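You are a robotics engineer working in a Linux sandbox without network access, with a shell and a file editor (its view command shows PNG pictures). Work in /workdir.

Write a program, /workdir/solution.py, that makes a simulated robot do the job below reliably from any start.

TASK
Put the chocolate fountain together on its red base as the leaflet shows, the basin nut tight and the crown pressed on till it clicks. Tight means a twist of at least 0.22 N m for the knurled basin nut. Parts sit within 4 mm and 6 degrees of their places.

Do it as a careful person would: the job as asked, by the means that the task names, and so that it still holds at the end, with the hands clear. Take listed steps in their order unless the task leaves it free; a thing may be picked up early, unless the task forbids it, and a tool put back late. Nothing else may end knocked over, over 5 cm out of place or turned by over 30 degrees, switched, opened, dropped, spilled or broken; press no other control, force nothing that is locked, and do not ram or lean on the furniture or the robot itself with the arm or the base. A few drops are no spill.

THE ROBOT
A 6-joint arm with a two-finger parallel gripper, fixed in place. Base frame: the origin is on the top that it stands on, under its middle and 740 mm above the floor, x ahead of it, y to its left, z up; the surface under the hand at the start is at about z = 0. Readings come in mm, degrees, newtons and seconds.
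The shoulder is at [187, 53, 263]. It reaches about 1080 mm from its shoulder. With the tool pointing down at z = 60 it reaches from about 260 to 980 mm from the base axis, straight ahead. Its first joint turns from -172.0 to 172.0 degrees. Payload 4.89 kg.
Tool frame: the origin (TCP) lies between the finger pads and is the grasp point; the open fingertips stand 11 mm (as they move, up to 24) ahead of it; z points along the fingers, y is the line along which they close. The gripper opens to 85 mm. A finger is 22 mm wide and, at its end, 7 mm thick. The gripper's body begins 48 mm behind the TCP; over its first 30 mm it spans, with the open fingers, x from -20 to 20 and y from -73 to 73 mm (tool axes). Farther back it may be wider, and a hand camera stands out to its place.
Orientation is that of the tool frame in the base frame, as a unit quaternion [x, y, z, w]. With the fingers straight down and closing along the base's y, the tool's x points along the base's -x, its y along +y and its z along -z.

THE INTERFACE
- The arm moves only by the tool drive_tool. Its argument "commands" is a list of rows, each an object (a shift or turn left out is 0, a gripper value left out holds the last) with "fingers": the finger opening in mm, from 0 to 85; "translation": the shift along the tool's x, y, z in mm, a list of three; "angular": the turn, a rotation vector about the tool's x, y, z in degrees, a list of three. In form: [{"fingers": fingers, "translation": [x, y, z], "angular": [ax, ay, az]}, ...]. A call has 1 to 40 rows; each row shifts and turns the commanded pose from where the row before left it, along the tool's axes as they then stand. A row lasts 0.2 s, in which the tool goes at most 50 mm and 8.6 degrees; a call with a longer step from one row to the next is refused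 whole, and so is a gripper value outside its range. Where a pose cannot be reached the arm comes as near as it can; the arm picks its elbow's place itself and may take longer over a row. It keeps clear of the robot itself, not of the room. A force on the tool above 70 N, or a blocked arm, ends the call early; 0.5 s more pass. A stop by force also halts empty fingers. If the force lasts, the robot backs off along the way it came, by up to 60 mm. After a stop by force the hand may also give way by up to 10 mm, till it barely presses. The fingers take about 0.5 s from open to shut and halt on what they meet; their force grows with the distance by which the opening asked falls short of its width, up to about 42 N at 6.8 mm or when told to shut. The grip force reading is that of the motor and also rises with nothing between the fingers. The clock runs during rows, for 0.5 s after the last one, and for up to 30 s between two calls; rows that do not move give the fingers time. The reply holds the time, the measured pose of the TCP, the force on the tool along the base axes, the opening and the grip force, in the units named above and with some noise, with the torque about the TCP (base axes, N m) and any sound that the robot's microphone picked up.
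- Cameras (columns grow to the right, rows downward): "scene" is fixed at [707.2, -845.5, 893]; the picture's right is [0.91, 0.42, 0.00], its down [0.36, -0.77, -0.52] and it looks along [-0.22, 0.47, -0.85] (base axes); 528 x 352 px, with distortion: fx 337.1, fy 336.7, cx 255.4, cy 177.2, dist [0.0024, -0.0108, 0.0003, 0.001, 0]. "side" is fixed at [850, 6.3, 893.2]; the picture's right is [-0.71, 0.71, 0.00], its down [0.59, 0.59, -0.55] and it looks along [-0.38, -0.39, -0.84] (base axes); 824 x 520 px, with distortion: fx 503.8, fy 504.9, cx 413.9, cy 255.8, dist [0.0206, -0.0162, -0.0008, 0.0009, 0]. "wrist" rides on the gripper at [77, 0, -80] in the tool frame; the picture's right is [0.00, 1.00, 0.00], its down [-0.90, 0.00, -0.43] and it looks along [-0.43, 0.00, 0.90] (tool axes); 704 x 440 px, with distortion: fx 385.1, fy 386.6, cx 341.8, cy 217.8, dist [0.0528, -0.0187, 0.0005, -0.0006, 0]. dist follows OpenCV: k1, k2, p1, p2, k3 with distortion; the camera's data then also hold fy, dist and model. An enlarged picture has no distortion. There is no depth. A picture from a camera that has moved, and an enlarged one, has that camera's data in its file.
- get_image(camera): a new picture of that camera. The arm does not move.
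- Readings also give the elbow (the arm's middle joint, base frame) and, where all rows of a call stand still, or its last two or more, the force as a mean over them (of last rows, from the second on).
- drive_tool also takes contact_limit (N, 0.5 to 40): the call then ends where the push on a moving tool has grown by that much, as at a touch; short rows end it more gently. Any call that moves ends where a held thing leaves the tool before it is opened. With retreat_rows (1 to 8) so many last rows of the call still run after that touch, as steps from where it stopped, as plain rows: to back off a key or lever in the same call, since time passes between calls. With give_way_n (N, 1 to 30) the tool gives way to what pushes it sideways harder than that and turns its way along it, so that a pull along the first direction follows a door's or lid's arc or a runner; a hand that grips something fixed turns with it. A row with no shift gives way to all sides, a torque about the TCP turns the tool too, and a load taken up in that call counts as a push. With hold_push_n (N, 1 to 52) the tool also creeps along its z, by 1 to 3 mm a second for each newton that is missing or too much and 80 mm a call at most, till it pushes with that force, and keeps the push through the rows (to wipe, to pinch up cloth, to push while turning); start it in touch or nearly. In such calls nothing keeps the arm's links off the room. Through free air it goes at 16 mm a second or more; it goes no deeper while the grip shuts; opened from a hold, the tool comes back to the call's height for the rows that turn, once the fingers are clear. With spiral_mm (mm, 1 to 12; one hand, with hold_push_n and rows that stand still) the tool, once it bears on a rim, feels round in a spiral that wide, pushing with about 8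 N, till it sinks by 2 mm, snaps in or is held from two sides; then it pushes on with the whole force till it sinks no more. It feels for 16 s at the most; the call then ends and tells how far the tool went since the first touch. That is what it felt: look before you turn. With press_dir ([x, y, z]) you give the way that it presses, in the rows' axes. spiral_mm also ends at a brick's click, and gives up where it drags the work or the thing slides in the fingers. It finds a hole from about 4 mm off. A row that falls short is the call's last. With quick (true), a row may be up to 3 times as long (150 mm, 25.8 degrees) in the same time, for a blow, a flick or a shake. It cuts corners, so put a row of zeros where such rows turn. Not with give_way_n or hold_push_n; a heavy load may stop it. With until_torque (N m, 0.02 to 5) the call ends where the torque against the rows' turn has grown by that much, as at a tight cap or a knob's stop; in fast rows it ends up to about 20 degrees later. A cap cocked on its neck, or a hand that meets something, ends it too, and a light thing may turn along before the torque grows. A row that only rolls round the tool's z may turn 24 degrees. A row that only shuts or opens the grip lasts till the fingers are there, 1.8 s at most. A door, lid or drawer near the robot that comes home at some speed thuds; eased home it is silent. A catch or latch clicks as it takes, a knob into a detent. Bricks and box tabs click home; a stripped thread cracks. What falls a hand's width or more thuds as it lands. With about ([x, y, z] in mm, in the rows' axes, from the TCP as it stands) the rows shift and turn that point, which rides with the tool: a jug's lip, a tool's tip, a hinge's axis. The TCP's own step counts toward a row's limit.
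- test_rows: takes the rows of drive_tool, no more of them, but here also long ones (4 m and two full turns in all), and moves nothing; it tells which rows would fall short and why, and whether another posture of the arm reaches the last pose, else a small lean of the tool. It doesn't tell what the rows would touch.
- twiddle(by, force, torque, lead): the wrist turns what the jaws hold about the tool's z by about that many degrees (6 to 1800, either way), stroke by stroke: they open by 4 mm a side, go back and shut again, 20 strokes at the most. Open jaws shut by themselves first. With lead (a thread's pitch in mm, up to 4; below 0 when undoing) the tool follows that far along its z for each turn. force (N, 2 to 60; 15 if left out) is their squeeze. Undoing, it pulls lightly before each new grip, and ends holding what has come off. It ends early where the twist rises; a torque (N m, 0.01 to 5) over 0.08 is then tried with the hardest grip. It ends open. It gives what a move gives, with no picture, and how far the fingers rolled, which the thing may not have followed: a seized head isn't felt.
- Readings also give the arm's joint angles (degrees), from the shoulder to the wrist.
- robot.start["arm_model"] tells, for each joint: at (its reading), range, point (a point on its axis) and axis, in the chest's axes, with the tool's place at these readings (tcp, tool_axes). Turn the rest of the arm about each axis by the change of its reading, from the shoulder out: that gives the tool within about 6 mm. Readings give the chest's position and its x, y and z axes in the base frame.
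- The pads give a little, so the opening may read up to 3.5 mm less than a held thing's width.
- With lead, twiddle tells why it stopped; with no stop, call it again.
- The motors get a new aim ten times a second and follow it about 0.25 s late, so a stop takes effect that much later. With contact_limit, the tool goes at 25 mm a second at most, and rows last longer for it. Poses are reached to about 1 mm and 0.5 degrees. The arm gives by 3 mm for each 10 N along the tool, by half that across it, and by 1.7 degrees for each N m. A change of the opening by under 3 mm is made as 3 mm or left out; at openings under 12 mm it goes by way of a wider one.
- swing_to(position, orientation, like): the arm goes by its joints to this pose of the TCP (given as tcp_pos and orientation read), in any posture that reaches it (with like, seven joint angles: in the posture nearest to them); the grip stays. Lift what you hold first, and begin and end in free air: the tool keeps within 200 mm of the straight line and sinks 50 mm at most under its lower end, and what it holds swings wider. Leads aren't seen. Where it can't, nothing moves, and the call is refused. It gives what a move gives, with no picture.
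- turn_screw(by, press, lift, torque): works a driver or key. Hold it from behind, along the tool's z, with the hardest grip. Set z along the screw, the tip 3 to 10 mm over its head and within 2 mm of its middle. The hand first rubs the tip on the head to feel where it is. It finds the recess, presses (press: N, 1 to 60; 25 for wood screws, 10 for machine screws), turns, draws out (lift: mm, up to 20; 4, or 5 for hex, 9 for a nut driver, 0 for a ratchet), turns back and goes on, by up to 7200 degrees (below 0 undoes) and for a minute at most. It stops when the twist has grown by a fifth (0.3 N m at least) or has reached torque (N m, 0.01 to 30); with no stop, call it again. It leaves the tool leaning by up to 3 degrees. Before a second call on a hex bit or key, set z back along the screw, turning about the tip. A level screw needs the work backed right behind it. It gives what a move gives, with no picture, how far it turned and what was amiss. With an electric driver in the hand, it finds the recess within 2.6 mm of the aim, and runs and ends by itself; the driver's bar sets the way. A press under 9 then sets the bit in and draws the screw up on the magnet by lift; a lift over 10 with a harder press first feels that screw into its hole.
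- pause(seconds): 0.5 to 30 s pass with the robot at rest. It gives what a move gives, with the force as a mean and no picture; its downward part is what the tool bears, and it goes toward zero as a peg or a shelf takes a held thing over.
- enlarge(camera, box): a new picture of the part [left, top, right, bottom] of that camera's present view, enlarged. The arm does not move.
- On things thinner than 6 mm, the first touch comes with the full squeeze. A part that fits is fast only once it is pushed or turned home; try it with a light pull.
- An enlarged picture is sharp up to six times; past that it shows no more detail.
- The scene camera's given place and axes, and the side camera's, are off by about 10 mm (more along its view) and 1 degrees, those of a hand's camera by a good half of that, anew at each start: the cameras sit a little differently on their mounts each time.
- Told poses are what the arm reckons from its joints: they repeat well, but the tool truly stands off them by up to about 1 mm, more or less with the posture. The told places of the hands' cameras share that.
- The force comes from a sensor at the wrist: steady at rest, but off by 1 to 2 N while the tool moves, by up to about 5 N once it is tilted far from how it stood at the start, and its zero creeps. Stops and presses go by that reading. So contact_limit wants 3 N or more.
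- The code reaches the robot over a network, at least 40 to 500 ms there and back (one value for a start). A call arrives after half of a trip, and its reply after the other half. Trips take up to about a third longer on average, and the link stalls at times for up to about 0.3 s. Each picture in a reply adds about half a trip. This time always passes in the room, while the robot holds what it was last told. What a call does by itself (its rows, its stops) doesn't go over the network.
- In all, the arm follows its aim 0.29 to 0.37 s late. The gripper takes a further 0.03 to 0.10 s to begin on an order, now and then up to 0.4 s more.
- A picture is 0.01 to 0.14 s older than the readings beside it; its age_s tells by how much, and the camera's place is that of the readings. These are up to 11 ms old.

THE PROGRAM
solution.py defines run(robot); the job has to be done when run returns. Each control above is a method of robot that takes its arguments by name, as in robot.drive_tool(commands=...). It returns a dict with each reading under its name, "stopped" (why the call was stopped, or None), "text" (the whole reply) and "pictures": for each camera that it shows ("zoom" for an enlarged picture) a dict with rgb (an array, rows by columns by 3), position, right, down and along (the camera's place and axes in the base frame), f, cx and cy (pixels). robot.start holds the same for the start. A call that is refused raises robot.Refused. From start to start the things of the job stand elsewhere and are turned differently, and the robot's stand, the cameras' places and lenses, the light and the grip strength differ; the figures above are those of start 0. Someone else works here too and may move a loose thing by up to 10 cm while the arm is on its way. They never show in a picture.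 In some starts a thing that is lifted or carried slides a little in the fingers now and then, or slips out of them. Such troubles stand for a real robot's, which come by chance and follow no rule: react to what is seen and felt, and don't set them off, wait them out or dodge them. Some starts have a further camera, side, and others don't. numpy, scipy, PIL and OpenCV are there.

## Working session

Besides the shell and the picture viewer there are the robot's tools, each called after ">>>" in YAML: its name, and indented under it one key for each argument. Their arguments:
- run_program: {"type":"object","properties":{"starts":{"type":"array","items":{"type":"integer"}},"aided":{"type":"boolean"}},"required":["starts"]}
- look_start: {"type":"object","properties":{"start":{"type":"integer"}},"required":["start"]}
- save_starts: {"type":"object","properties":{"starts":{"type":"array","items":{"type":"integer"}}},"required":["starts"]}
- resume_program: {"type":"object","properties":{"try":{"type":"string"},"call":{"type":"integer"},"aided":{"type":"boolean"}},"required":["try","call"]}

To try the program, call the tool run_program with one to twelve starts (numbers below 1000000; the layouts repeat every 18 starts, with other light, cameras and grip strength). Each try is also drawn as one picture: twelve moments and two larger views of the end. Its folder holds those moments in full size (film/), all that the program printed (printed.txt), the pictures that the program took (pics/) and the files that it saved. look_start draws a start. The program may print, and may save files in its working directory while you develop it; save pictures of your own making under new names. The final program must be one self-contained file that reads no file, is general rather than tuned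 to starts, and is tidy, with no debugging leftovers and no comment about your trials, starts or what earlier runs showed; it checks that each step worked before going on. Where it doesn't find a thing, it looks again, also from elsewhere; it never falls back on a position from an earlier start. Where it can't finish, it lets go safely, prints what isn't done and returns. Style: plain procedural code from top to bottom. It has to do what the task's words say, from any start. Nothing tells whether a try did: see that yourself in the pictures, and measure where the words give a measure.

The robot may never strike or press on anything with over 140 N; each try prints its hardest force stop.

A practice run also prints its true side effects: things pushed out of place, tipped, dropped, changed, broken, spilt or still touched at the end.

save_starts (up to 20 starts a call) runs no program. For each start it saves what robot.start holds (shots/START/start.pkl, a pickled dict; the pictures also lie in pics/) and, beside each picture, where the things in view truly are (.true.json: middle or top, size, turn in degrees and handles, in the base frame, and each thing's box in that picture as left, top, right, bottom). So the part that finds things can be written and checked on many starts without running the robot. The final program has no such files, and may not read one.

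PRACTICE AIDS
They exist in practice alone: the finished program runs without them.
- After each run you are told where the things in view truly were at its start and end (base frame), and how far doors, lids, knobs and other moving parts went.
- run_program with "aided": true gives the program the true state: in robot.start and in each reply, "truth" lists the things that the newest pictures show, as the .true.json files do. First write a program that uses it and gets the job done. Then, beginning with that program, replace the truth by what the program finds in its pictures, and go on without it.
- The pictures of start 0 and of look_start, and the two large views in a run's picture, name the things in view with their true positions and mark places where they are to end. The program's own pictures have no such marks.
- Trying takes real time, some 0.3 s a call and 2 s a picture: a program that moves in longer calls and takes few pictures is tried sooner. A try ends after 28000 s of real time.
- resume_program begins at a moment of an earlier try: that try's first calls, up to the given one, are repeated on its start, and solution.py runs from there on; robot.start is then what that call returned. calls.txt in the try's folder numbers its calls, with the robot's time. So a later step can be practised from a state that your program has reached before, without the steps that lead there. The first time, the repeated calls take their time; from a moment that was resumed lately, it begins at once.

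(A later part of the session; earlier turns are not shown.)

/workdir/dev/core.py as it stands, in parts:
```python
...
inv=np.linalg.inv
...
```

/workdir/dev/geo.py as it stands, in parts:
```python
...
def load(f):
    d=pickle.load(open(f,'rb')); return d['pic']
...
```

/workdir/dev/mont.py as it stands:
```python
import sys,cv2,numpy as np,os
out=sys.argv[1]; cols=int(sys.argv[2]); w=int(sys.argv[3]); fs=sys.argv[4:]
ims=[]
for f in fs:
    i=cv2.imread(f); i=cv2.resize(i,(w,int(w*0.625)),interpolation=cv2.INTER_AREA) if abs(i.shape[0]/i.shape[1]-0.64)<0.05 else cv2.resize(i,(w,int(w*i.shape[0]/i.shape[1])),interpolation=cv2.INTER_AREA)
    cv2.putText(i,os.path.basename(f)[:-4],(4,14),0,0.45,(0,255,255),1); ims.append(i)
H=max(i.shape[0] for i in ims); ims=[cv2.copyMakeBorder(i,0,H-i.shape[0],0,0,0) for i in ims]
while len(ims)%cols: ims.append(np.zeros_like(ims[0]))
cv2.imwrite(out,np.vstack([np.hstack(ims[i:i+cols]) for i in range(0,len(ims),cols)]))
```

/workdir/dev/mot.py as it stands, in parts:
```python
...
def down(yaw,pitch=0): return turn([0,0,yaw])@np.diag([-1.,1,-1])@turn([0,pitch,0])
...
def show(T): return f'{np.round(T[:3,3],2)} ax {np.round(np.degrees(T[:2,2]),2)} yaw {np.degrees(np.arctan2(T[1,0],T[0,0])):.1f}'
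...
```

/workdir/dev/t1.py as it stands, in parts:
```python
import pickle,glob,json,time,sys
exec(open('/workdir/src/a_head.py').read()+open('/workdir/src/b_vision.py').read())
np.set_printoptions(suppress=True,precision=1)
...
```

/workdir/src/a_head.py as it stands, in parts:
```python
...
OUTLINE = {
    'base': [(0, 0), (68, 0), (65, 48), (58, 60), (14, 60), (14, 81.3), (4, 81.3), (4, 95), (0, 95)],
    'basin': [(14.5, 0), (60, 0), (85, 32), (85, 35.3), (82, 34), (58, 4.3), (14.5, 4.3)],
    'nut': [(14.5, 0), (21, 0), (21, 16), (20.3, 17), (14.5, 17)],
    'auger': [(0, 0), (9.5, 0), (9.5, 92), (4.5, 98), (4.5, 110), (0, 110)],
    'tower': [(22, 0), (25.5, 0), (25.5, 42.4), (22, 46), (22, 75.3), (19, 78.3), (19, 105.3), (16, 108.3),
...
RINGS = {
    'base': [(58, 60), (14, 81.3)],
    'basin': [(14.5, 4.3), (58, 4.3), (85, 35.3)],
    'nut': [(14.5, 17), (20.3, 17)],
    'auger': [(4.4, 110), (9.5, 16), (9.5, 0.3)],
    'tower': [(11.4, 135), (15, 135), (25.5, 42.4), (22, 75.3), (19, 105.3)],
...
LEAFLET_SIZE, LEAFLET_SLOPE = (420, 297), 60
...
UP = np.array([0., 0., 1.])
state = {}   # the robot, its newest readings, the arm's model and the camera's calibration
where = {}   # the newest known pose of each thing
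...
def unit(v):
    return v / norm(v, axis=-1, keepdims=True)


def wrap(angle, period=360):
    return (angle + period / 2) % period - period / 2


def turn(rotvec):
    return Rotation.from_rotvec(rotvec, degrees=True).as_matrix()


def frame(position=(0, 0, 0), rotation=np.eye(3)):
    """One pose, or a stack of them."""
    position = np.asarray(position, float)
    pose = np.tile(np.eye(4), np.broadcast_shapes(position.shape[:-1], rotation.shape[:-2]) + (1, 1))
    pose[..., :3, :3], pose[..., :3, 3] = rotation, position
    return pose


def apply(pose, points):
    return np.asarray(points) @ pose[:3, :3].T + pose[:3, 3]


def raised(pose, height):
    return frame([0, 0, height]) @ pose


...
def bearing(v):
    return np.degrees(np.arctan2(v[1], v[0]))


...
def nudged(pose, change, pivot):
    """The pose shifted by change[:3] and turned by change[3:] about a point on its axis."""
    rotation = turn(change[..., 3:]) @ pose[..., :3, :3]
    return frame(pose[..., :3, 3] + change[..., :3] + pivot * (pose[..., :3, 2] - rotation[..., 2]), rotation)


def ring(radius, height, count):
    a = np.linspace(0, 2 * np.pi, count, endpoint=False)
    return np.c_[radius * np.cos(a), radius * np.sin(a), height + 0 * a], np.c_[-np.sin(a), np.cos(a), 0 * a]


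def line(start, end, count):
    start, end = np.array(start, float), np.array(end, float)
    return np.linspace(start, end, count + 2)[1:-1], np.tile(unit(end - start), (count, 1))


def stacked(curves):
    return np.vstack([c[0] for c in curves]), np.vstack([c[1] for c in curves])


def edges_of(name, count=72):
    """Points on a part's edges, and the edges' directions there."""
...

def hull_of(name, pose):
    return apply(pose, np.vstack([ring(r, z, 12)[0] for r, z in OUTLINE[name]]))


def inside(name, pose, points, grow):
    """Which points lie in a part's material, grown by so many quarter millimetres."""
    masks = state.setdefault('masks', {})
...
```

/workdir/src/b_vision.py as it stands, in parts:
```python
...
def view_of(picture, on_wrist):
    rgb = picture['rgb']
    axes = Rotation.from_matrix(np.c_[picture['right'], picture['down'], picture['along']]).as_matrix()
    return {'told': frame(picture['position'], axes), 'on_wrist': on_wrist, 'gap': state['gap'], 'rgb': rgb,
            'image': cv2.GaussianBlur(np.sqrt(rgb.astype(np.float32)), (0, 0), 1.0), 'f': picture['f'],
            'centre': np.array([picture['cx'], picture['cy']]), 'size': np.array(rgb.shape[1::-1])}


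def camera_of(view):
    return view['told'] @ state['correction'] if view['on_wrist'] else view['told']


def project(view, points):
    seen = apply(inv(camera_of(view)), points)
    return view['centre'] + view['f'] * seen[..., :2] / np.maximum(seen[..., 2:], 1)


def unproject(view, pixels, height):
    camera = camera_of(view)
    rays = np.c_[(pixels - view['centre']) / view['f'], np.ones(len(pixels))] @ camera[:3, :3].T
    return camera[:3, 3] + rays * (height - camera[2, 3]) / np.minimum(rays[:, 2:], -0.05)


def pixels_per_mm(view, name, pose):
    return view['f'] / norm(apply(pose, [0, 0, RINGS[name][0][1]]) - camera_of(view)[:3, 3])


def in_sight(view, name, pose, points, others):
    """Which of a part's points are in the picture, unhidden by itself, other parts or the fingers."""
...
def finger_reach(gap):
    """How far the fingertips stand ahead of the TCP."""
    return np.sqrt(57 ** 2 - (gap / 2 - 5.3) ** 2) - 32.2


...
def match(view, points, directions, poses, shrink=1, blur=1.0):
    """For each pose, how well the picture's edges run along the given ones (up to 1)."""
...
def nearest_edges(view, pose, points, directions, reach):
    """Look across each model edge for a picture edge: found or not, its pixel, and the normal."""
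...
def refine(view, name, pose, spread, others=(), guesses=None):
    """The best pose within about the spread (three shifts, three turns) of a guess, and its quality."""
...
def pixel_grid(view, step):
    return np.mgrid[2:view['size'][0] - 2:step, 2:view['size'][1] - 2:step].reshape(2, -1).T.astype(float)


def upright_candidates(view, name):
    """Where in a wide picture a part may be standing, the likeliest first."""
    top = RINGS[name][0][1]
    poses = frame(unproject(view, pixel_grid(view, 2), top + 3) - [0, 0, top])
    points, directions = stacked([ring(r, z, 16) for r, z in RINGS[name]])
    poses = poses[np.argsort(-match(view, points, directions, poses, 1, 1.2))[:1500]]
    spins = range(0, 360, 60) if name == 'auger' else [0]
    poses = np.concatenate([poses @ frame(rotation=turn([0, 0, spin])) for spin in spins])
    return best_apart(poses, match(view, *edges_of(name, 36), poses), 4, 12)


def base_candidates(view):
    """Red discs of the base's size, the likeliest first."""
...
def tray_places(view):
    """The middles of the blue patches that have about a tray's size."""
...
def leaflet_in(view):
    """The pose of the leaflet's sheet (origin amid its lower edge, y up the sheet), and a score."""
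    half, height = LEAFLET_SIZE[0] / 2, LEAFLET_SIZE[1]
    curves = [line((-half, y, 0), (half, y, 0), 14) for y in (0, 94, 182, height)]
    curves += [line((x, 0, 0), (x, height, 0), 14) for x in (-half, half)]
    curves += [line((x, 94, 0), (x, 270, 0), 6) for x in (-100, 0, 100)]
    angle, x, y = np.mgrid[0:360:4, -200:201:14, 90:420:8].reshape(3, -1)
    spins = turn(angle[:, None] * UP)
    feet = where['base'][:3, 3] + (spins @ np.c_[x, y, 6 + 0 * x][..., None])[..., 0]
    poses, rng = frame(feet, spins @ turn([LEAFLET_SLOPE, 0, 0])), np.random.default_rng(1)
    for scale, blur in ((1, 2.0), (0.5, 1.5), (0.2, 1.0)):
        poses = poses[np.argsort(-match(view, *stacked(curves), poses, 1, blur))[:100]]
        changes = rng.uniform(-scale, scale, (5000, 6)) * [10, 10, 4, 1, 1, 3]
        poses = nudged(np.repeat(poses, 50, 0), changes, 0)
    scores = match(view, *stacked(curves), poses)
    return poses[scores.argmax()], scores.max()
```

View /tmp/m.png

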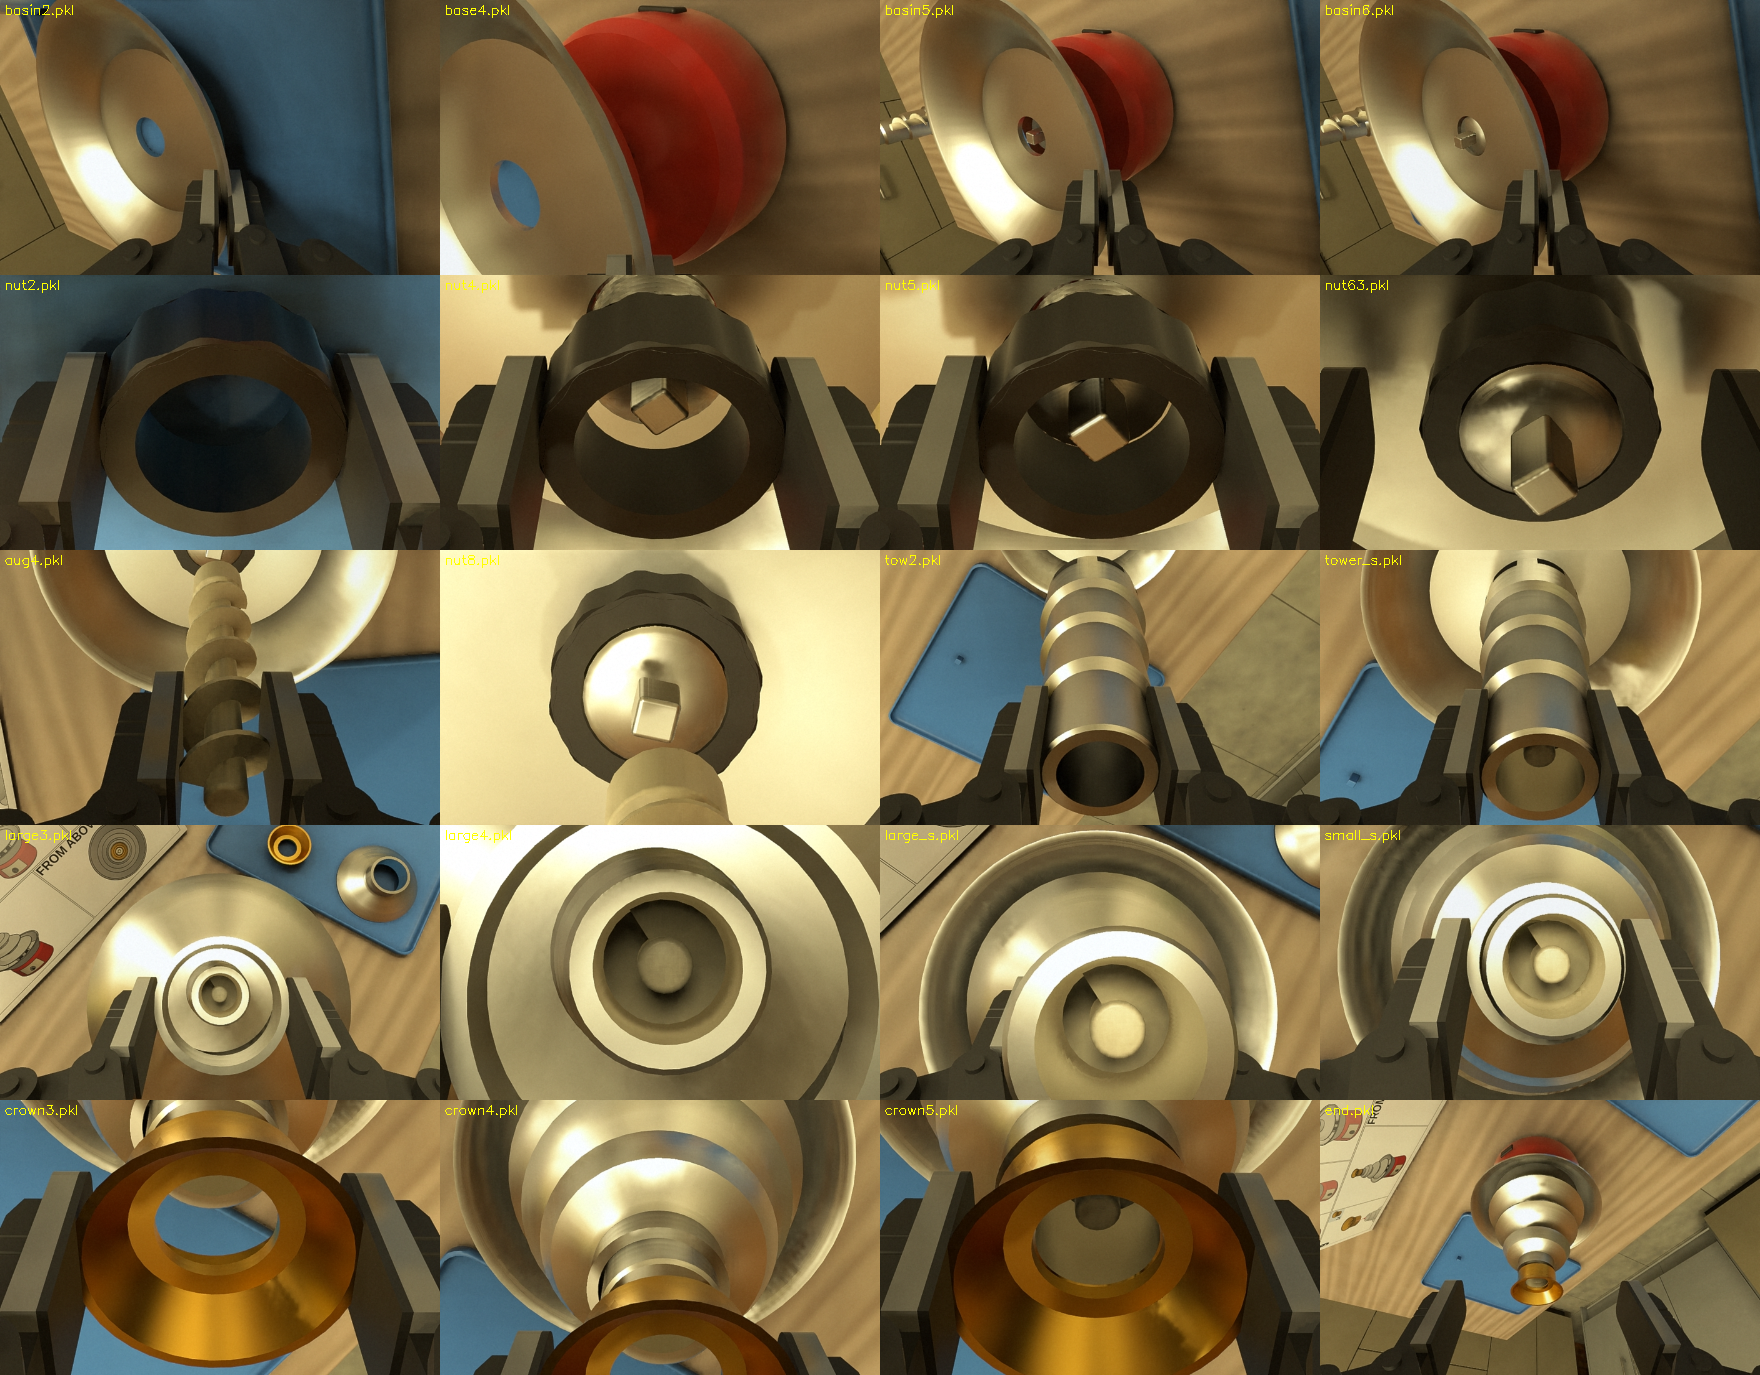

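```bash
cd /workdir; python3 dev/mont.py /tmp/m.png 4 480 shots/{2,7,11,13,14,15,3,17}/pics/000_scene.png shots/{5,6,10,17}/pics/000_side.png; python3 - <<'E'
import pickle,json,glob,numpy as np
from scipy.spatial.transform import Rotation as R
np.set_printoptions(suppress=True,precision=2,linewidth=200)
for s in range(18):
    d=pickle.load(open(f'/workdir/shots/{s}/start.pkl','rb')); T={}
    for f in glob.glob(f'/workdir/shots/{s}/pics/*.true.json'):
        for t in json.load(open(f))['things']: T[t['name']]=t
    p=d['pictures']['wrist']; Rt=R.from_quat(d['orientation']).as_matrix()
    l=T.get('chocolate fountain leaflet'); b=T['fountain base']
    print(s,Rt.T@(np.array(p['position'])-d['tcp_pos']),Rt.T@np.array(p['along']),'tcp',d['tcp_pos'],'base',b['centre'],b['yaw'],'L',l and (l['centre'],l['yaw']),list(d['pictures']),np.array(d['pictures']['scene']['position']))
E
```

```text
0 [ 76.86  -0.51 -80.05] [-0.43 -0.    0.9 ] tcp [348.0, -346.0, 280.0] base [423.0, -399.0, 48.0] 68.0 L ([156.0, -430.0, 133.0], 79.0) ['scene', 'wrist', 'side'] [ 707.2 -845.5  893. ]
1 [ 73.1  -0.6 -73.9] [-0.43  0.    0.9 ] tcp [518.4, 84.0, 366.9] base [495.0, -376.0, 48.0] 18.0 L None ['scene', 'wrist', 'side'] [902.1  40.6 945.2]
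2 [ 77.5  -0.5 -79.7] [-0.43 -0.    0.9 ] tcp [313.2, -358.0, 277.0] base [468.0, -451.0, 48.0] -14.0 L ([179.0, -414.0, 133.0], 99.0) ['scene', 'wrist', 'side'] [1039.6 -762.1  899.5]
3 [ 76.4  -0.6 -79.9] [-0.43  0.    0.9 ] tcp [100.9, -428.3, 324.0] base [395.0, -401.0, 48.0] 86.0 L ([114.0, -448.0, 133.0], 98.0) ['scene', 'wrist', 'side'] [664.8 105.  945.2]
4 [ 77.5   0.2 -80.3] [-0.43 -0.    0.9 ] tcp [104.0, -447.2, 358.2] base [496.0, -412.0, 48.0] 124.0 L ([169.0, -473.0, 133.0], 89.0) ['scene', 'wrist', 'side'] [ 786.7 -936.5  896.1]
5 [ 76.4  -0.3 -80.1] [-0.43  0.    0.9 ] tcp [457.1, -340.7, 291.3] base [395.0, -439.0, 48.0] 160.0 L ([110.0, -508.0, 133.0], 92.0) ['scene', 'wrist', 'side'] [  939.3 -1315.9   974.3]
6 [ 76.8  -0.4 -79.9] [-0.43 -0.    0.9 ] tcp [551.1, -16.4, 281.6] base [463.0, -416.0, 48.0] 80.0 L None ['scene', 'wrist', 'side'] [ 982.1 -816.5  888.1]
7 [ 76.3    0.59 -80.  ] [-0.43  0.    0.9 ] tcp [586.1, -17.8, 339.1] base [428.0, -447.0, 48.0] -143.0 L None ['scene', 'wrist', 'side'] [ 1414.1 -1274.8  1261.8]
8 [ 77.6   0.2 -79.9] [-0.43 -0.    0.9 ] tcp [480.0, -152.6, 350.5] base [496.0, -409.0, 48.0] -68.0 L None ['scene', 'wrist', 'side'] [ 584.2 -974.5  880.1]
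9 [ 76.4    0.49 -80.  ] [-0.43 -0.    0.9 ] tcp [315.3, -329.7, 369.6] base [431.0, -417.0, 48.0] 164.0 L ([183.0, -463.0, 133.0], 91.0) ['scene', 'wrist', 'side'] [  908.3 -1055.1   676.7]
10 [ 77.4   -0.75 -80.2 ] [-0.43  0.    0.9 ] tcp [483.5, -348.4, 333.2] base [412.0, -463.0, 48.0] -8.0 L ([138.0, -443.0, 133.0], 86.0) ['scene', 'wrist', 'side'] [  833.7 -1035.4   807.1]
11 [ 77.8   0.2 -80. ] [-0.43 -0.    0.9 ] tcp [511.9, -198.8, 329.8] base [457.0, -412.0, 48.0] -145.0 L None ['scene', 'wrist', 'side'] [914.9 -11.7 921.8]
12 [ 77.5   -0.46 -80.1 ] [-0.43  0.    0.9 ] tcp [365.3, -439.1, 342.0] base [526.0, -378.0, 48.0] 171.0 L ([169.0, -454.0, 133.0], 91.0) ['scene', 'wrist', 'side'] [  965.9 -1060.7   645.2]
13 [ 76.7    0.46 -80.3 ] [-0.43 -0.    0.9 ] tcp [495.0, -280.5, 309.8] base [619.0, 8.0, 48.0] -87.0 L None ['scene', 'wrist', 'side'] [1278.8  101.4  870.6]
14 [ 77.4   0.1 -80.1] [-0.43  0.    0.9 ] tcp [414.3, 261.2, 367.4] base [687.0, 30.0, 48.0] 68.0 L ([500.0, 252.0, 133.0], 51.0) ['scene', 'wrist', 'side'] [1475.3  144.3  681. ]
15 [ 76.8  -0.4 -80.2] [-0.43 -0.    0.9 ] tcp [516.4, 175.1, 367.9] base [676.0, -3.0, 48.0] 47.0 L ([520.0, 287.0, 133.0], 35.0) ['scene', 'wrist', 'side'] [ 468.1 -509.4  881. ]
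16 [ 76.6  -0.4 -80.1] [-0.43  0.    0.9 ] tcp [243.2, -466.6, 270.6] base [452.0, -408.0, 48.0] -151.0 L ([176.0, -489.0, 133.0], 96.0) ['scene', 'wrist', 'side'] [  904.3 -1000.5   719.9]
17 [ 77.4    0.19 -80.1 ] [-0.43  0.    0.9 ] tcp [131.3, -503.5, 310.5] base [374.0, -471.0, 48.0] 80.0 L ([56.0, -500.0, 133.0], 87.0) ['scene', 'wrist', 'side'] [  745.6 -1021.7   799. ]
```

View /tmp/m.png

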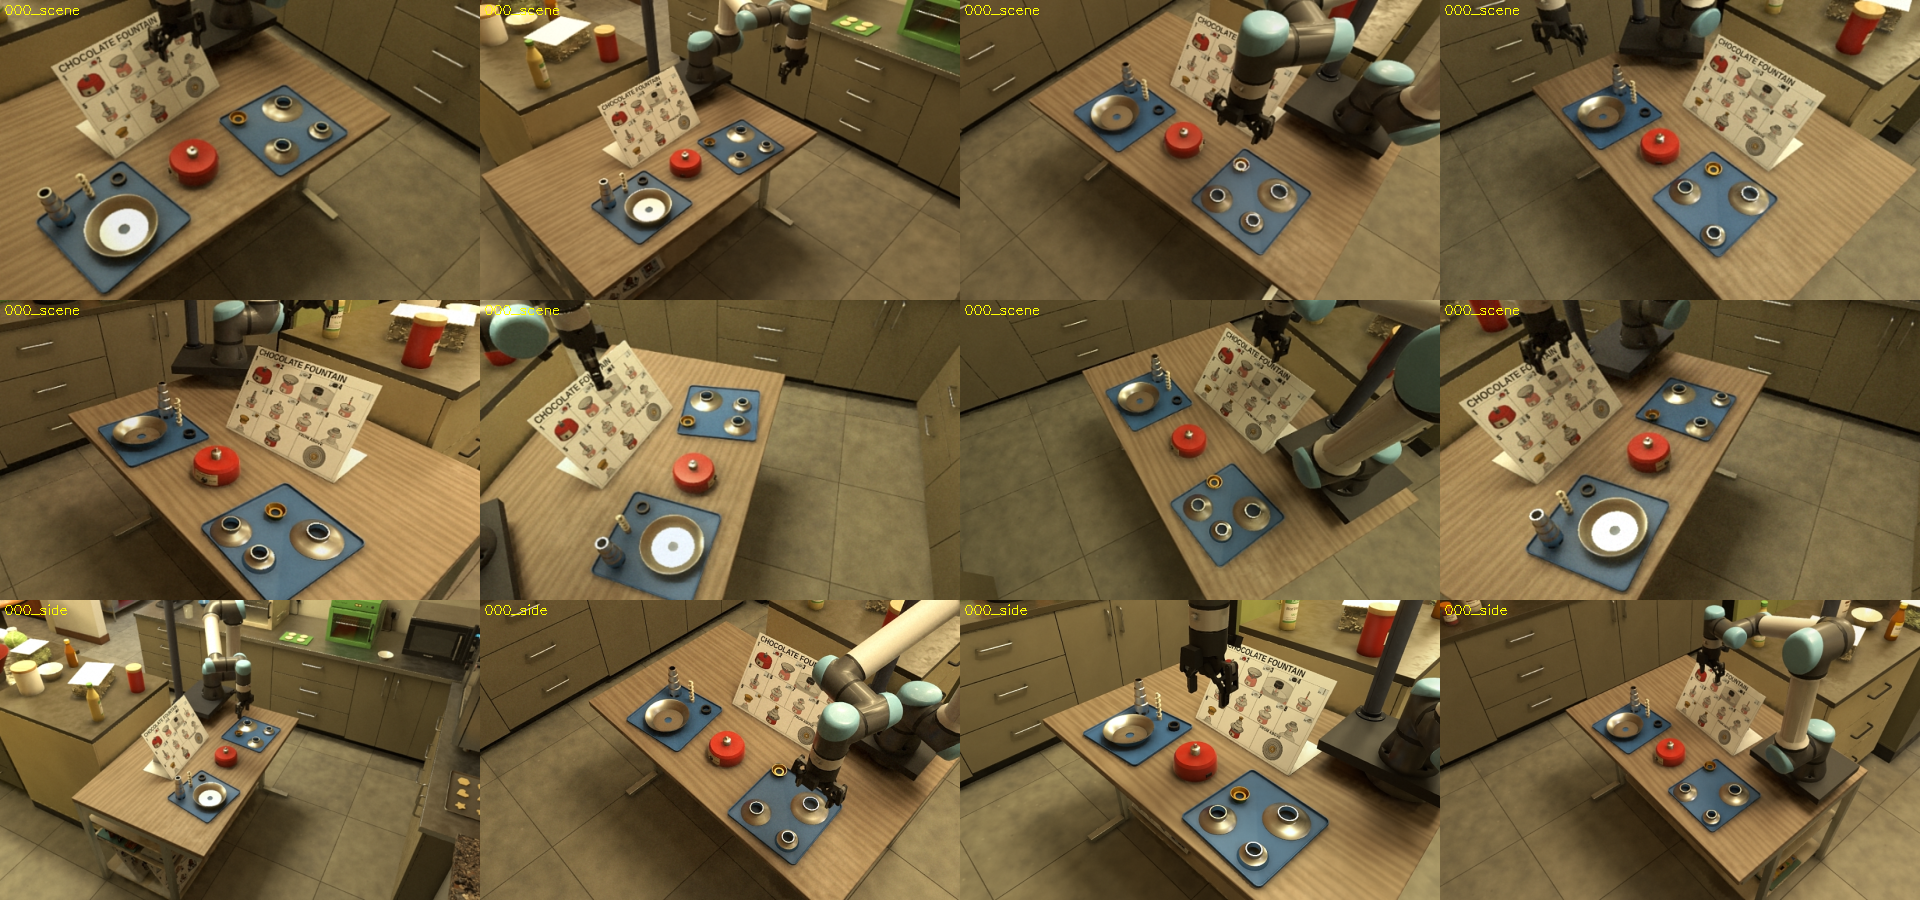

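```bash
cd /workdir; python3 - <<'E'
s=open('src/b_vision.py').read()
old=s[s.index("    poses, rng = frame(feet, spins"):]
new='''    poses, rng = frame(feet, spins @ turn([LEAFLET_SLOPE, 0, 0])), np.random.default_rng(1)
    poses = poses[(unit(camera_of(view)[:3, 3] - feet) * poses[:, :3, 2]).sum(1) > 0.4]
    for scale, blur in ((1, 2.0), (0.5, 1.5), (0.2, 1.0)):
        poses = poses[np.argsort(-match(view, *stacked(curves), poses, 1, blur))[:100]]
        changes = rng.uniform(-scale, scale, (5000, 6)) * [10, 10, 4, 1, 1, 3]
        poses = nudged(np.repeat(poses, 50, 0), changes, 0)
    scores = match(view, *stacked(curves), poses)
    return poses[scores.argmax()], scores.max()
'''
open('src/b_vision.py','w').write(s.replace(old,new))
E
python3 dev/t1.py | sed 's/\[(.*L /L /'
```

```text
0 scene L 0.55 [-8.3 -0.4 -6.1] 1.3  0.4
0 side L 0.44 [-8.5  1.8 -3.6] -0.3  0.5
1 scene L 0.54 [ 244.3 -384.6    9.7] 85 (abs) 0.3
1 side L 0.68 [ 287.2 -386.6    4.2] 83 (abs) 0.3
2 scene L 0.47 [-10.7   0.2  -5.3] 0.0  0.3
2 side L 0.53 [ 3.   3.  -4.6] 0.6  0.4
3 scene L 0.52 [ 8.  16.6 -4.6] 1.7  0.3
3 side L 0.61 [ 10.6 -26.8  -1.2] -0.5  0.4
4 scene L 0.6 [-5.2 12.8  1.4] 1.2  0.4
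4 side L 0.6 [ 7.  16.1 -2.9] 0.7  0.5
5 scene L 0.61 [-37.7  -2.1   5.9] 0.5  0.4
5 side L 0.6 [-33.5  28.1   2.1] 0.8  0.4
6 scene L 0.62 [ 277.1 -383.2    3.1] 96 (abs) 0.4
6 side L 0.45 [ 256.5 -354.1    9.5] 93 (abs) 0.6
7 scene L 0.55 [ 275.8 -398.3    0.5] 95 (abs) 0.4
7 side L 0.65 [ 269.5 -385.5   10.7] 94 (abs) 0.5
8 scene L 0.53 [ 253.1 -422.6    1.4] 81 (abs) 0.4
8 side L 0.64 [ 249.1 -412.9    9.8] 80 (abs) 0.4
9 scene L 0.64 [-10.1   1.7  -1.9] -0.0  0.3
9 side L 0.51 [-1.8  4.6 -5.8] -0.4  0.3
10 scene L 0.6 [-15.9   6.1   4.9] 2.5  0.5
10 side L 0.53 [ 3.7  0.4 -4.1] 0.4  0.7
11 scene L 0.39 [ 268.4 -451.8    6.2] 88 (abs) 0.4
11 side L 0.65 [ 280.  -438.9    9.3] 88 (abs) 0.4
12 scene L 0.61 [ 4.6 16.6 -5.4] 0.3  0.3
12 side L 0.53 [-2.5 26.2 -4.7] 2.2  0.4
13 scene L 0.61 [513.3 210.9   9.6] 44 (abs) 0.2
13 side L 0.6 [516.2 194.1   9.7] 47 (abs) 0.3
14 scene L 0.61 [16.6 15.6 -5.6] 0.3  0.3
14 side L 0.57 [ -0.2 -12.3  -5. ] -0.5  0.4
15 scene L 0.55 [20.8 25.4  3.8] 0.7  0.4
15 side L 0.65 [-13.5  -1.1   3.5] -1.5  0.4
16 scene L 0.55 [-25.4   4.7  -4.3] -0.5  0.4
16 side L 0.56 [ 4.5  9.8 -3.5] -0.3  0.5
17 scene L 0.52 [15.7 -5.  -6. ] -0.9  0.3
17 side L 0.48 [ 7.9 43.6 -5.8] 1.2  0.4
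```

```bash
cd /workdir; cat > src/c_arm.py <<'E'
# ---------------------------------------------------------------- the arm

def note(reply):
    if 'tcp_pos' in reply:
        state['tool'] = frame(reply['tcp_pos'], Rotation.from_quat(reply['orientation']).as_matrix())
        state['gap'] = reply['finger_gap']
        state['joints'] = np.array(reply['joint angles'])[state['arm']['used']]
    return reply


def arm_of(start):
    model = start['arm_model']
    used = np.flatnonzero(norm(model['axis'], axis=1))
    chest = frame(start['chest position'], np.array(start['chest axes']).T)
    return {'used': used, 'at': np.array(model['at'])[used], 'range': np.array(model['range'])[used],
            'points': apply(chest, model['point'])[used], 'axes': unit(np.array(model['axis'])[used] @ chest[:3, :3].T),
            'tool': chest @ frame(model['tcp'], Rotation.from_matrix(np.array(model['tool_axes']).T).as_matrix())}


def forward(joints):
    """The tool's pose, and a point and the axis of each joint, at these joint angles."""
    arm, moved, points, axes = state['arm'], np.eye(4), [], []
    for point, axis, angle in zip(arm['points'], arm['axes'], np.radians(joints - arm['at'])):
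        points.append(apply(moved, point))
        axes.append(moved[:3, :3] @ axis)
        step = np.eye(4)
        step[:3, :3] = cv2.Rodrigues(axis * angle)[0]
        step[:3, 3] = point - step[:3, :3] @ point
        moved = moved @ step
    return moved @ arm['tool'], np.array(points), np.array(axes)


def joints_for(pose):
    """The joint angles for a tool pose with the elbow up, or None where it is out of easy reach."""
    limits = state['arm']['range']
    swing = bearing(pose[:3, 3] - state['arm']['points'][0]) - 12
    joints = np.array([swing, 25, 95, 120, 90, wrap(swing - bearing(pose[:3, 1]) + 90)])
    for _ in range(25):
        tool, points, axes = forward(joints)
        miss = np.r_[pose[:3, 3] - tool[:3, 3], 300 * cv2.Rodrigues(pose[:3, :3] @ tool[:3, :3].T)[0].ravel()]
        if norm(miss) < 0.5:
            joints[5] = wrap(joints[5])
            within = (joints > limits[:, 0] + 8).all() and (joints < limits[:, 1] - 8).all()
            return joints if within and joints[2] > 18 and 25 < joints[4] < 155 else None
        slopes = np.vstack([np.cross(axes, tool[:3, 3] - points).T, 300 * axes.T])
        change = np.degrees(np.linalg.solve(slopes.T @ slopes + 25 * np.eye(6), slopes.T @ miss))
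        joints = joints + change * min(1, 25 / abs(change).max())
    return None


def downward(yaw, pitch=0, roll=0):
    """The tool's axes with the fingers down. Pitch swings the camera over the fingertips."""
    return turn([0, 0, yaw]) @ np.diag([-1., 1., -1.]) @ turn([0, pitch, 0]) @ turn([roll, 0, 0])


def rows_between(start, end, step):
    spin = Rotation.from_matrix(start[:3, :3].T @ end[:3, :3]).as_rotvec(degrees=True)
    shift = end[:3, 3] - start[:3, 3]
    count = int(max(norm(shift) / step, norm(spin) / 8)) + 1
    return [{'translation': (shift / count @ start[:3, :3] @ turn(spin * i / count)).tolist(),
             'angular': (spin / count).tolist()} for i in range(count)]


def drive(rows, **options):
    for first in range(0, len(rows), 40):
        reply = note(state['robot'].drive_tool(commands=rows[first:first + 40], **options))
        if reply['stopped']:
            break
    return reply


def move(*poses, step=40, **options):
    """Go straight from pose to pose. Tells whether the tool got to the last one."""
    way = [state['tool'], *poses]
    rows = [row for start, end in zip(way, way[1:]) for row in rows_between(start, end, step)]
    reply = drive(rows if options else rows + [{}], **options)
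    return not reply['stopped'] and norm(state['tool'][:3, 3] - poses[-1][:3, 3]) < 4


def set_fingers(opening):
    drive([{'fingers': float(opening)}, {}, {}])


E
cat > src/d_room.py <<'E'
# ---------------------------------------------------------------- room to move

def obstacles(skip=(), wary=False):
    """Points on the things around. When wary, also where tall loose parts may have been moved to."""
    half, height = LEAFLET_SIZE[0] / 2, LEAFLET_SIZE[1]
    sheet = np.mgrid[-half:half:22j, 0:height:16j, 0:1].reshape(3, -1).T
    points = [apply(where['leaflet'], sheet)] if 'leaflet' in where else [np.full((1, 3), 1e4)]
    for name in OUTLINE:
        if name in where and name not in skip:
            points.append(hull_of(name, where[name]))
            if wary and name not in fitted:
                points += [where[name][:3, 3] * [1, 1, 0] + ring(r, points[-1][:, 2].max(), 12)[0] for r in (45, 90)]
    return np.vstack(points)


def hand_boxes(gap):
    """Middles and half sizes of the boxes that enclose the hand's half with y > 0."""
    side, tip = gap / 2, finger_reach(gap)
    return np.array([[0, side + 4, tip - 12, 11, 4, 12], [0, side + 10, tip - 44, 14, 10, 22],
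                     [0, 0, -63, 20, side + 31, 15], [0, 0, -120, 43, 43, 45],
                     [-45, 0, -88, 22, 22, 22], [68, 0, -92, 27, 16, 16]])


def distance_to_rod(points, start, end):
    along = np.clip((points - start) @ (end - start) / max(norm(end - start) ** 2, 1), 0, 1)
    return norm(points - start - along[:, None] * (end - start), axis=1).min()


def room(pose, gap, points):
    """The least distance from the hand, the arm and what it holds to the points; -1000 if out of reach."""
    joints = joints_for(pose)
    if joints is None:
        return -1000
    _, (hub, shoulder, elbow, forearm_end, wrist, _), axes = forward(joints)
    upper_end = elbow + axes[1] * (axes[1] @ (shoulder - elbow))
    neck = apply(pose, [0, 0, apply(inv(pose), wrist)[2]])
    chain = [shoulder, upper_end, elbow, forearm_end, wrist, neck, apply(pose, [0, 0, -120])]
    gaps = [distance_to_rod(points, a, b) - radius for a, b, radius in zip(chain, chain[1:], (55, 55, 45, 45, 45, 42))]
    hand = apply(pose, [[0, 0, 0], [80, 0, -90], [0, 0, -120], [0, 0, -240]])
    gaps += [distance_to_rod(hand, a, b) - 110 for a, b in ((hub * [1, 1, 0], hub), (hub, shoulder), (shoulder, upper_end))]
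    local = apply(inv(pose), points)
    local[:, 1] = abs(local[:, 1])
    gaps += [norm(np.maximum(abs(local - box[:3]) - box[3:], 0), axis=1).min() for box in hand_boxes(gap)]
    if state['held']:
        radius, height = np.max(OUTLINE[state['held']], 0)
        local = apply(inv(pose @ state['grip']), points)
        beyond = np.c_[np.hypot(local[:, 0], local[:, 1]) - radius, abs(local[:, 2] - height / 2) - height / 2]
        gaps.append(norm(np.maximum(beyond, 0), axis=1).min())
    return min(gaps)


def roomiest(options, gap, points, enough=35):
    """Of options given as (poses to pass, handicap), the poses with the most room for the least turning."""
    best, best_score = None, -500
    for poses, handicap in options:
        least = min(room(pose, gap, points) for pose in poses)
        if least > 0:
            score = min(least, enough) - handicap - 0.03 * abs(joints_for(poses[0]) - state['joints']).max()
            if score > best_score:
                best, best_score = poses, score
    return best


def highest_over(pose, height):
    """The pose raised to a height, or as near to it as the arm reaches."""
    for rise in np.arange(height - pose[2, 3], 0, -20):
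        if joints_for(raised(pose, rise + 10)) is not None:
            return raised(pose, rise)
    return pose


def crossing(start, end):
    """Poses on the straight line between two, turning as the joints would."""
    first, last = joints_for(start), joints_for(end)
    first = state['joints'] if first is None else first
    count = 1 + int(max(abs(last - first).max() / 30, norm(end[:3, 3] - start[:3, 3]) / 60))
    return [frame(start[:3, 3] + share * (end[:3, 3] - start[:3, 3]), forward(first + share * (last - first))[0][:3, :3])
            for share in np.arange(1, count) / count] + [end]


def travel(goal):
    """Go up, across and down to a pose, high enough to clear everything."""
    points, best, most = obstacles([state['held']], wary=True), None, -np.inf
    for height in range(160, 461, 50):
        start, end = highest_over(state['tool'], height), highest_over(goal, height)
        way = [start] + crossing(start, end)
        least = min([room(pose, state['gap'], points) for pose in way[1:-1]], default=50)
        if least > most + 3:
            best, most = way, least
        if least >= 40:
            break
    return move(*best, goal, step=30 if state['held'] else 45)


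def viewpoint(target, distance, yaws=range(0, 360, 30), pitches=(10, -10, 30)):
    """A free pose from which the hand's camera looks at a point, or None."""
    eye = apply(state['mount'], [0, 0, distance])
    options = [([frame(target - downward(yaw, pitch) @ eye, downward(yaw, pitch))], 3 * rank)
               for rank, pitch in enumerate(pitches) for yaw in yaws]
    poses = roomiest(options, 85, obstacles())
    return None if poses is None else poses[0]


E
cat > src/e_find.py <<'E'
# ---------------------------------------------------------------- finding things

def look(points=None):
    """A wrist picture, enlarged round the points if any are given."""
    size = state['wide']['size']
    middle, half = size / 2, size / 2
    if points is not None:
        pixels = project(dict(state['wide'], told=state['tool'] @ state['mount']), points)
        half = size / 2 * np.clip(((np.ptp(pixels, axis=0) + 16) / size).max(), 0.17, 1)
        middle = np.clip((pixels.min(0) + pixels.max(0)) / 2, half, size - half)
    reply = note(state['robot'].enlarge(camera='wrist', box=np.r_[middle - half, middle + half].tolist()))
    view = view_of(reply['pictures']['zoom'], True)
    state['tool'] = view['told'] @ inv(state['mount'])
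    return view


def fixed_views():
    """Undistorted pictures of the cameras in the room."""
    views = []
    for camera, picture in state['robot'].start['pictures'].items():
        if camera != 'wrist':
            height, width = picture['rgb'].shape[:2]
            reply = state['robot'].enlarge(camera=camera, box=[0, 0, width, height])
            views.append(view_of(reply['pictures']['zoom'], False))
    return views


def others_than(name):
    poses = dict(where)
    if state['held']:
        poses[state['held']] = state['tool'] @ state['grip']
    return [(other, pose) for other, pose in poses.items() if other in OUTLINE and other != name]


def measure(name, pose, spread, guesses=None):
    """Look closely at a part that should be near a pose. Gives its pose, or None if it is not there."""
    margin = np.array([[1], [-1]]) * [spread[0], spread[1], 0]
    view = look(np.vstack([hull_of(name, pose) + shift for shift in margin]))
    spread = [*spread[:5], spread[5] if name == 'auger' else 0]
    found, quality = refine(view, name, pose, spread, others_than(name), guesses)
    return found if quality > 0.5 else None


def scan(names, height=0):
    """Look for upright parts in all that the hand's camera sees. Gives the names of those still missing."""
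    wide, missing = look(), []
    for name in names:
        tried = [refine(wide, name, pose, [4, 4, 2, 0, 0, 40 * (name == 'auger')], others_than(name))
                 for pose, _ in upright_candidates(wide, name, height)]
        for pose, quality in sorted(tried, key=lambda result: -result[1])[:2]:
            pose = measure(name, pose, [3, 3, 3, 0.5, 0.5, 30]) if quality > 0.3 else None
            if pose is not None:
                where[name] = pose
                break
        else:
            missing.append(name)
    return missing


def search(names, first_places=()):
    """Look for parts from above: at the given places, over the trays, then all round the base."""
    def places():
        yield from first_places
        yield from tray_places(fixed_views()[0])
        yield from apply(where['base'], ring(280, 0, 8)[0])

    for name in names:
        where.pop(name, None)
    for place in places():
        pose = viewpoint(place * [1, 1, 0], 420)
        if pose is not None and travel(pose):
            names = scan(names)
        if not names:
            break
    return names


def calibrate(pose, views):
    """Solve for the camera's error on its mount and for the base's place, from views all round the base."""
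    points, directions = edges_of('base', 120)

    def adopt(x):
        state['correction'] = frame(x[:3], turn(x[3:6]))
        return frame([x[6], x[7], 0]) @ pose

    def misses(x):
        base = adopt(x)
        return np.concatenate([((project(view, apply(base, seen)) - pixels) * normals).sum(1) * 3 / reach
                               for view, seen, pixels, normals, reach in matches] + [x[:6] / [5, 5, 5, 0.5, 0.5, 0.5]])

    x, matches = np.zeros(8), []
    for reach_mm in (None, 1.5, 0.8, 0.5):
        base, matches = adopt(x), []
        for view in views:
            near = base if reach_mm else refine(view, 'base', base, [20, 20, 10, 0, 0, 0])[0]
            seen = in_sight(view, 'base', near, points, [])
            reach = max(2, (reach_mm or 1.5) * pixels_per_mm(view, 'base', near))
            found, pixels, normals = nearest_edges(view, near, points[seen], directions[seen], reach)
            matches.append((view, points[seen][found], pixels[found], normals[found], reach))
        result = least_squares(misses, x, loss='cauchy' if reach_mm else 'soft_l1')
        x = result.x
    return adopt(x), np.mean(abs(result.fun) < 1.2)


def find_base():
    """Find the base and the leaflet, and calibrate the hand's camera on the base."""
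    views = fixed_views()
    candidates = [(score, pose) for view in views for pose, score in base_candidates(view)]
    for _, pose in sorted(candidates, key=lambda candidate: -candidate[0]):
        where['base'] = pose
        where['leaflet'] = max((leaflet_in(view) for view in views), key=lambda result: result[1])[0]
        above = viewpoint(pose[:3, 3], 420)
        nearer = base_candidates(look()) if above is not None and travel(above) else []
        if not nearer:
            continue
        base = where['base'] = nearer[0][0]
        middle, close_views = apply(base, [0, 0, 60]), []
        for swing, distance in ((-90, 240), (0, 300), (90, 240), (0, 200)):
            yaw = bearing(middle) - 15 + swing
            stand = viewpoint(middle, distance, yaw + np.array([0, -20, 20]), (0, 15))
            if stand is not None and travel(stand):
                close_views.append(look(apply(base, ring(80, 60, 12)[0])))
        if len(close_views) >= 3:
            where['base'], quality = calibrate(base, close_views)
            if quality > 0.7:
                return True
        state['correction'] = np.eye(4)
    return False


def peg_yaw():
    """How the square drive peg on the base is turned, or None if it does not show."""
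    corners = 3.9 * np.array([[1, 1], [-1, 1], [-1, -1], [1, -1]])
    sides = stacked([line((*a, 94.7), (*b, 94.7), 8) for a, b in zip(corners, np.roll(corners, 1, 0))])
    view = look(apply(where['base'], ring(12, 92, 8)[0]))
    x, y, yaw = np.mgrid[-1.5:1.6:0.15, -1.5:1.6:0.15, 0:90:1].reshape(3, -1)
    poses = frame(where['base'][:3, 3] + np.c_[x, y, 0 * x], turn(yaw[:, None] * UP))
    scores = match(view, *sides, poses, 1, 1.5)
    return yaw[scores.argmax()] if scores.max() > 0.4 else None


E
python3 - <<'E'
import re
s=open('/workdir/src/b_vision.py').read()
s=s.replace('''def upright_candidates(view, name):
    """Where in a wide picture a part may be standing, the likeliest first."""
    top = RINGS[name][0][1]
    poses = frame(unproject(view, pixel_grid(view, 2), top + 3) - [0, 0, top])''','''def upright_candidates(view, name, height):
    """Where in a wide picture a part may be standing at about a height, the likeliest first."""
    top = RINGS[name][0][1]
    poses = frame(unproject(view, pixel_grid(view, 2), height + top + 3) - [0, 0, top])''')
open('/workdir/src/b_vision.py','w').write(s.rstrip('\n')+'\n\n\n')
s=open('/workdir/src/a_head.py').read()
s=s.replace('''def hull_of(name, pose):
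    return apply(pose, np.vstack([ring(r, z, 12)[0] for r, z in OUTLINE[name]]))''','''def hull_of(name, pose):
    """Points all over a part's surface."""
    corners = np.array(OUTLINE[name], float)
    section = np.vstack([np.linspace(a, b, int(norm(b - a) / 20) + 1, endpoint=False)
                         for a, b in zip(corners, np.roll(corners, -1, 0))])
    return apply(pose, np.vstack([ring(r, z, 4 + int(r / 3))[0] for r, z in section]))''')
open('/workdir/src/a_head.py','w').write(s.rstrip('\n')+'\n\n\n')
E
cat > dev/t2.py <<'E'
import pickle,glob,time
exec(''.join(open(f).read() for f in sorted(glob.glob('/workdir/src/[a-e]_*.py'))))
np.set_printoptions(suppress=True,precision=2)
def load(f):
    d=pickle.load(open(f,'rb')); state['gap']=d.get('gap',85); state['mount']=inv(d['tool'])@d['told']
    T=d['told']; return view_of(dict(rgb=d['rgb'],position=T[:3,3],right=T[:3,0],down=T[:3,1],along=T[:3,2],f=d['f'],cx=d['c'][0],cy=d['c'][1]),True)
state.update(correction=np.eye(4),held=None)
vs=[load(f'/workdir/runs/005_start0/cal{i}.pkl') for i in range(4)]
t=time.time(); b,q=calibrate(frame([430,-392,0]),vs); print(b[:3,3],q,state['correction'][:3,3],Rotation.from_matrix(state['correction'][:3,:3]).as_rotvec(degrees=True),time.time()-t)
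where['base']=b
for f in ['005_start0/cal0','005_start0/cal1','005_start0/cal2','005_start0/cal3','009_start0/nut7','010_start0/nut7','010_start0/nut8','008_start0/nut63']:
    v=load(f'/workdir/runs/{f}.pkl'); look=lambda p=None: v
    if 'nut' in f:
        n,q=refine(v,'nut',frame([423,-399,64.3]),[3,3,1,0,0,0]); print(n[:3,3],q); where['base']=frame(n[:3,3]*[1,1,0])
    t=time.time(); print(f,peg_yaw(),time.time()-t)
E
python3 dev/t2.py
```

```text
[ 423.03 -400.22    0.  ] 0.9166666666666666 [-4.52 -0.    3.97] [ 0.03  0.53 -0.3 ] 0.6295046806335449
005_start0/cal0 67.0 0.09500312805175781
005_start0/cal1 67.0 0.07529163360595703
005_start0/cal2 None 0.07993006706237793
005_start0/cal3 69.0 0.0838170051574707
[ 422.36 -397.98   64.26] 0.8958333333333334
009_start0/nut7 68.0 0.08255219459533691
[ 422.38 -397.94   64.22] 0.8958333333333334
010_start0/nut7 67.0 0.08468461036682129
[ 422.29 -398.42   63.85] 0.7638888888888888
010_start0/nut8 68.0 0.08494353294372559
[ 421.87 -397.95   64.17] 0.8402777777777778
008_start0/nut63 68.0 0.08428215980529785
```

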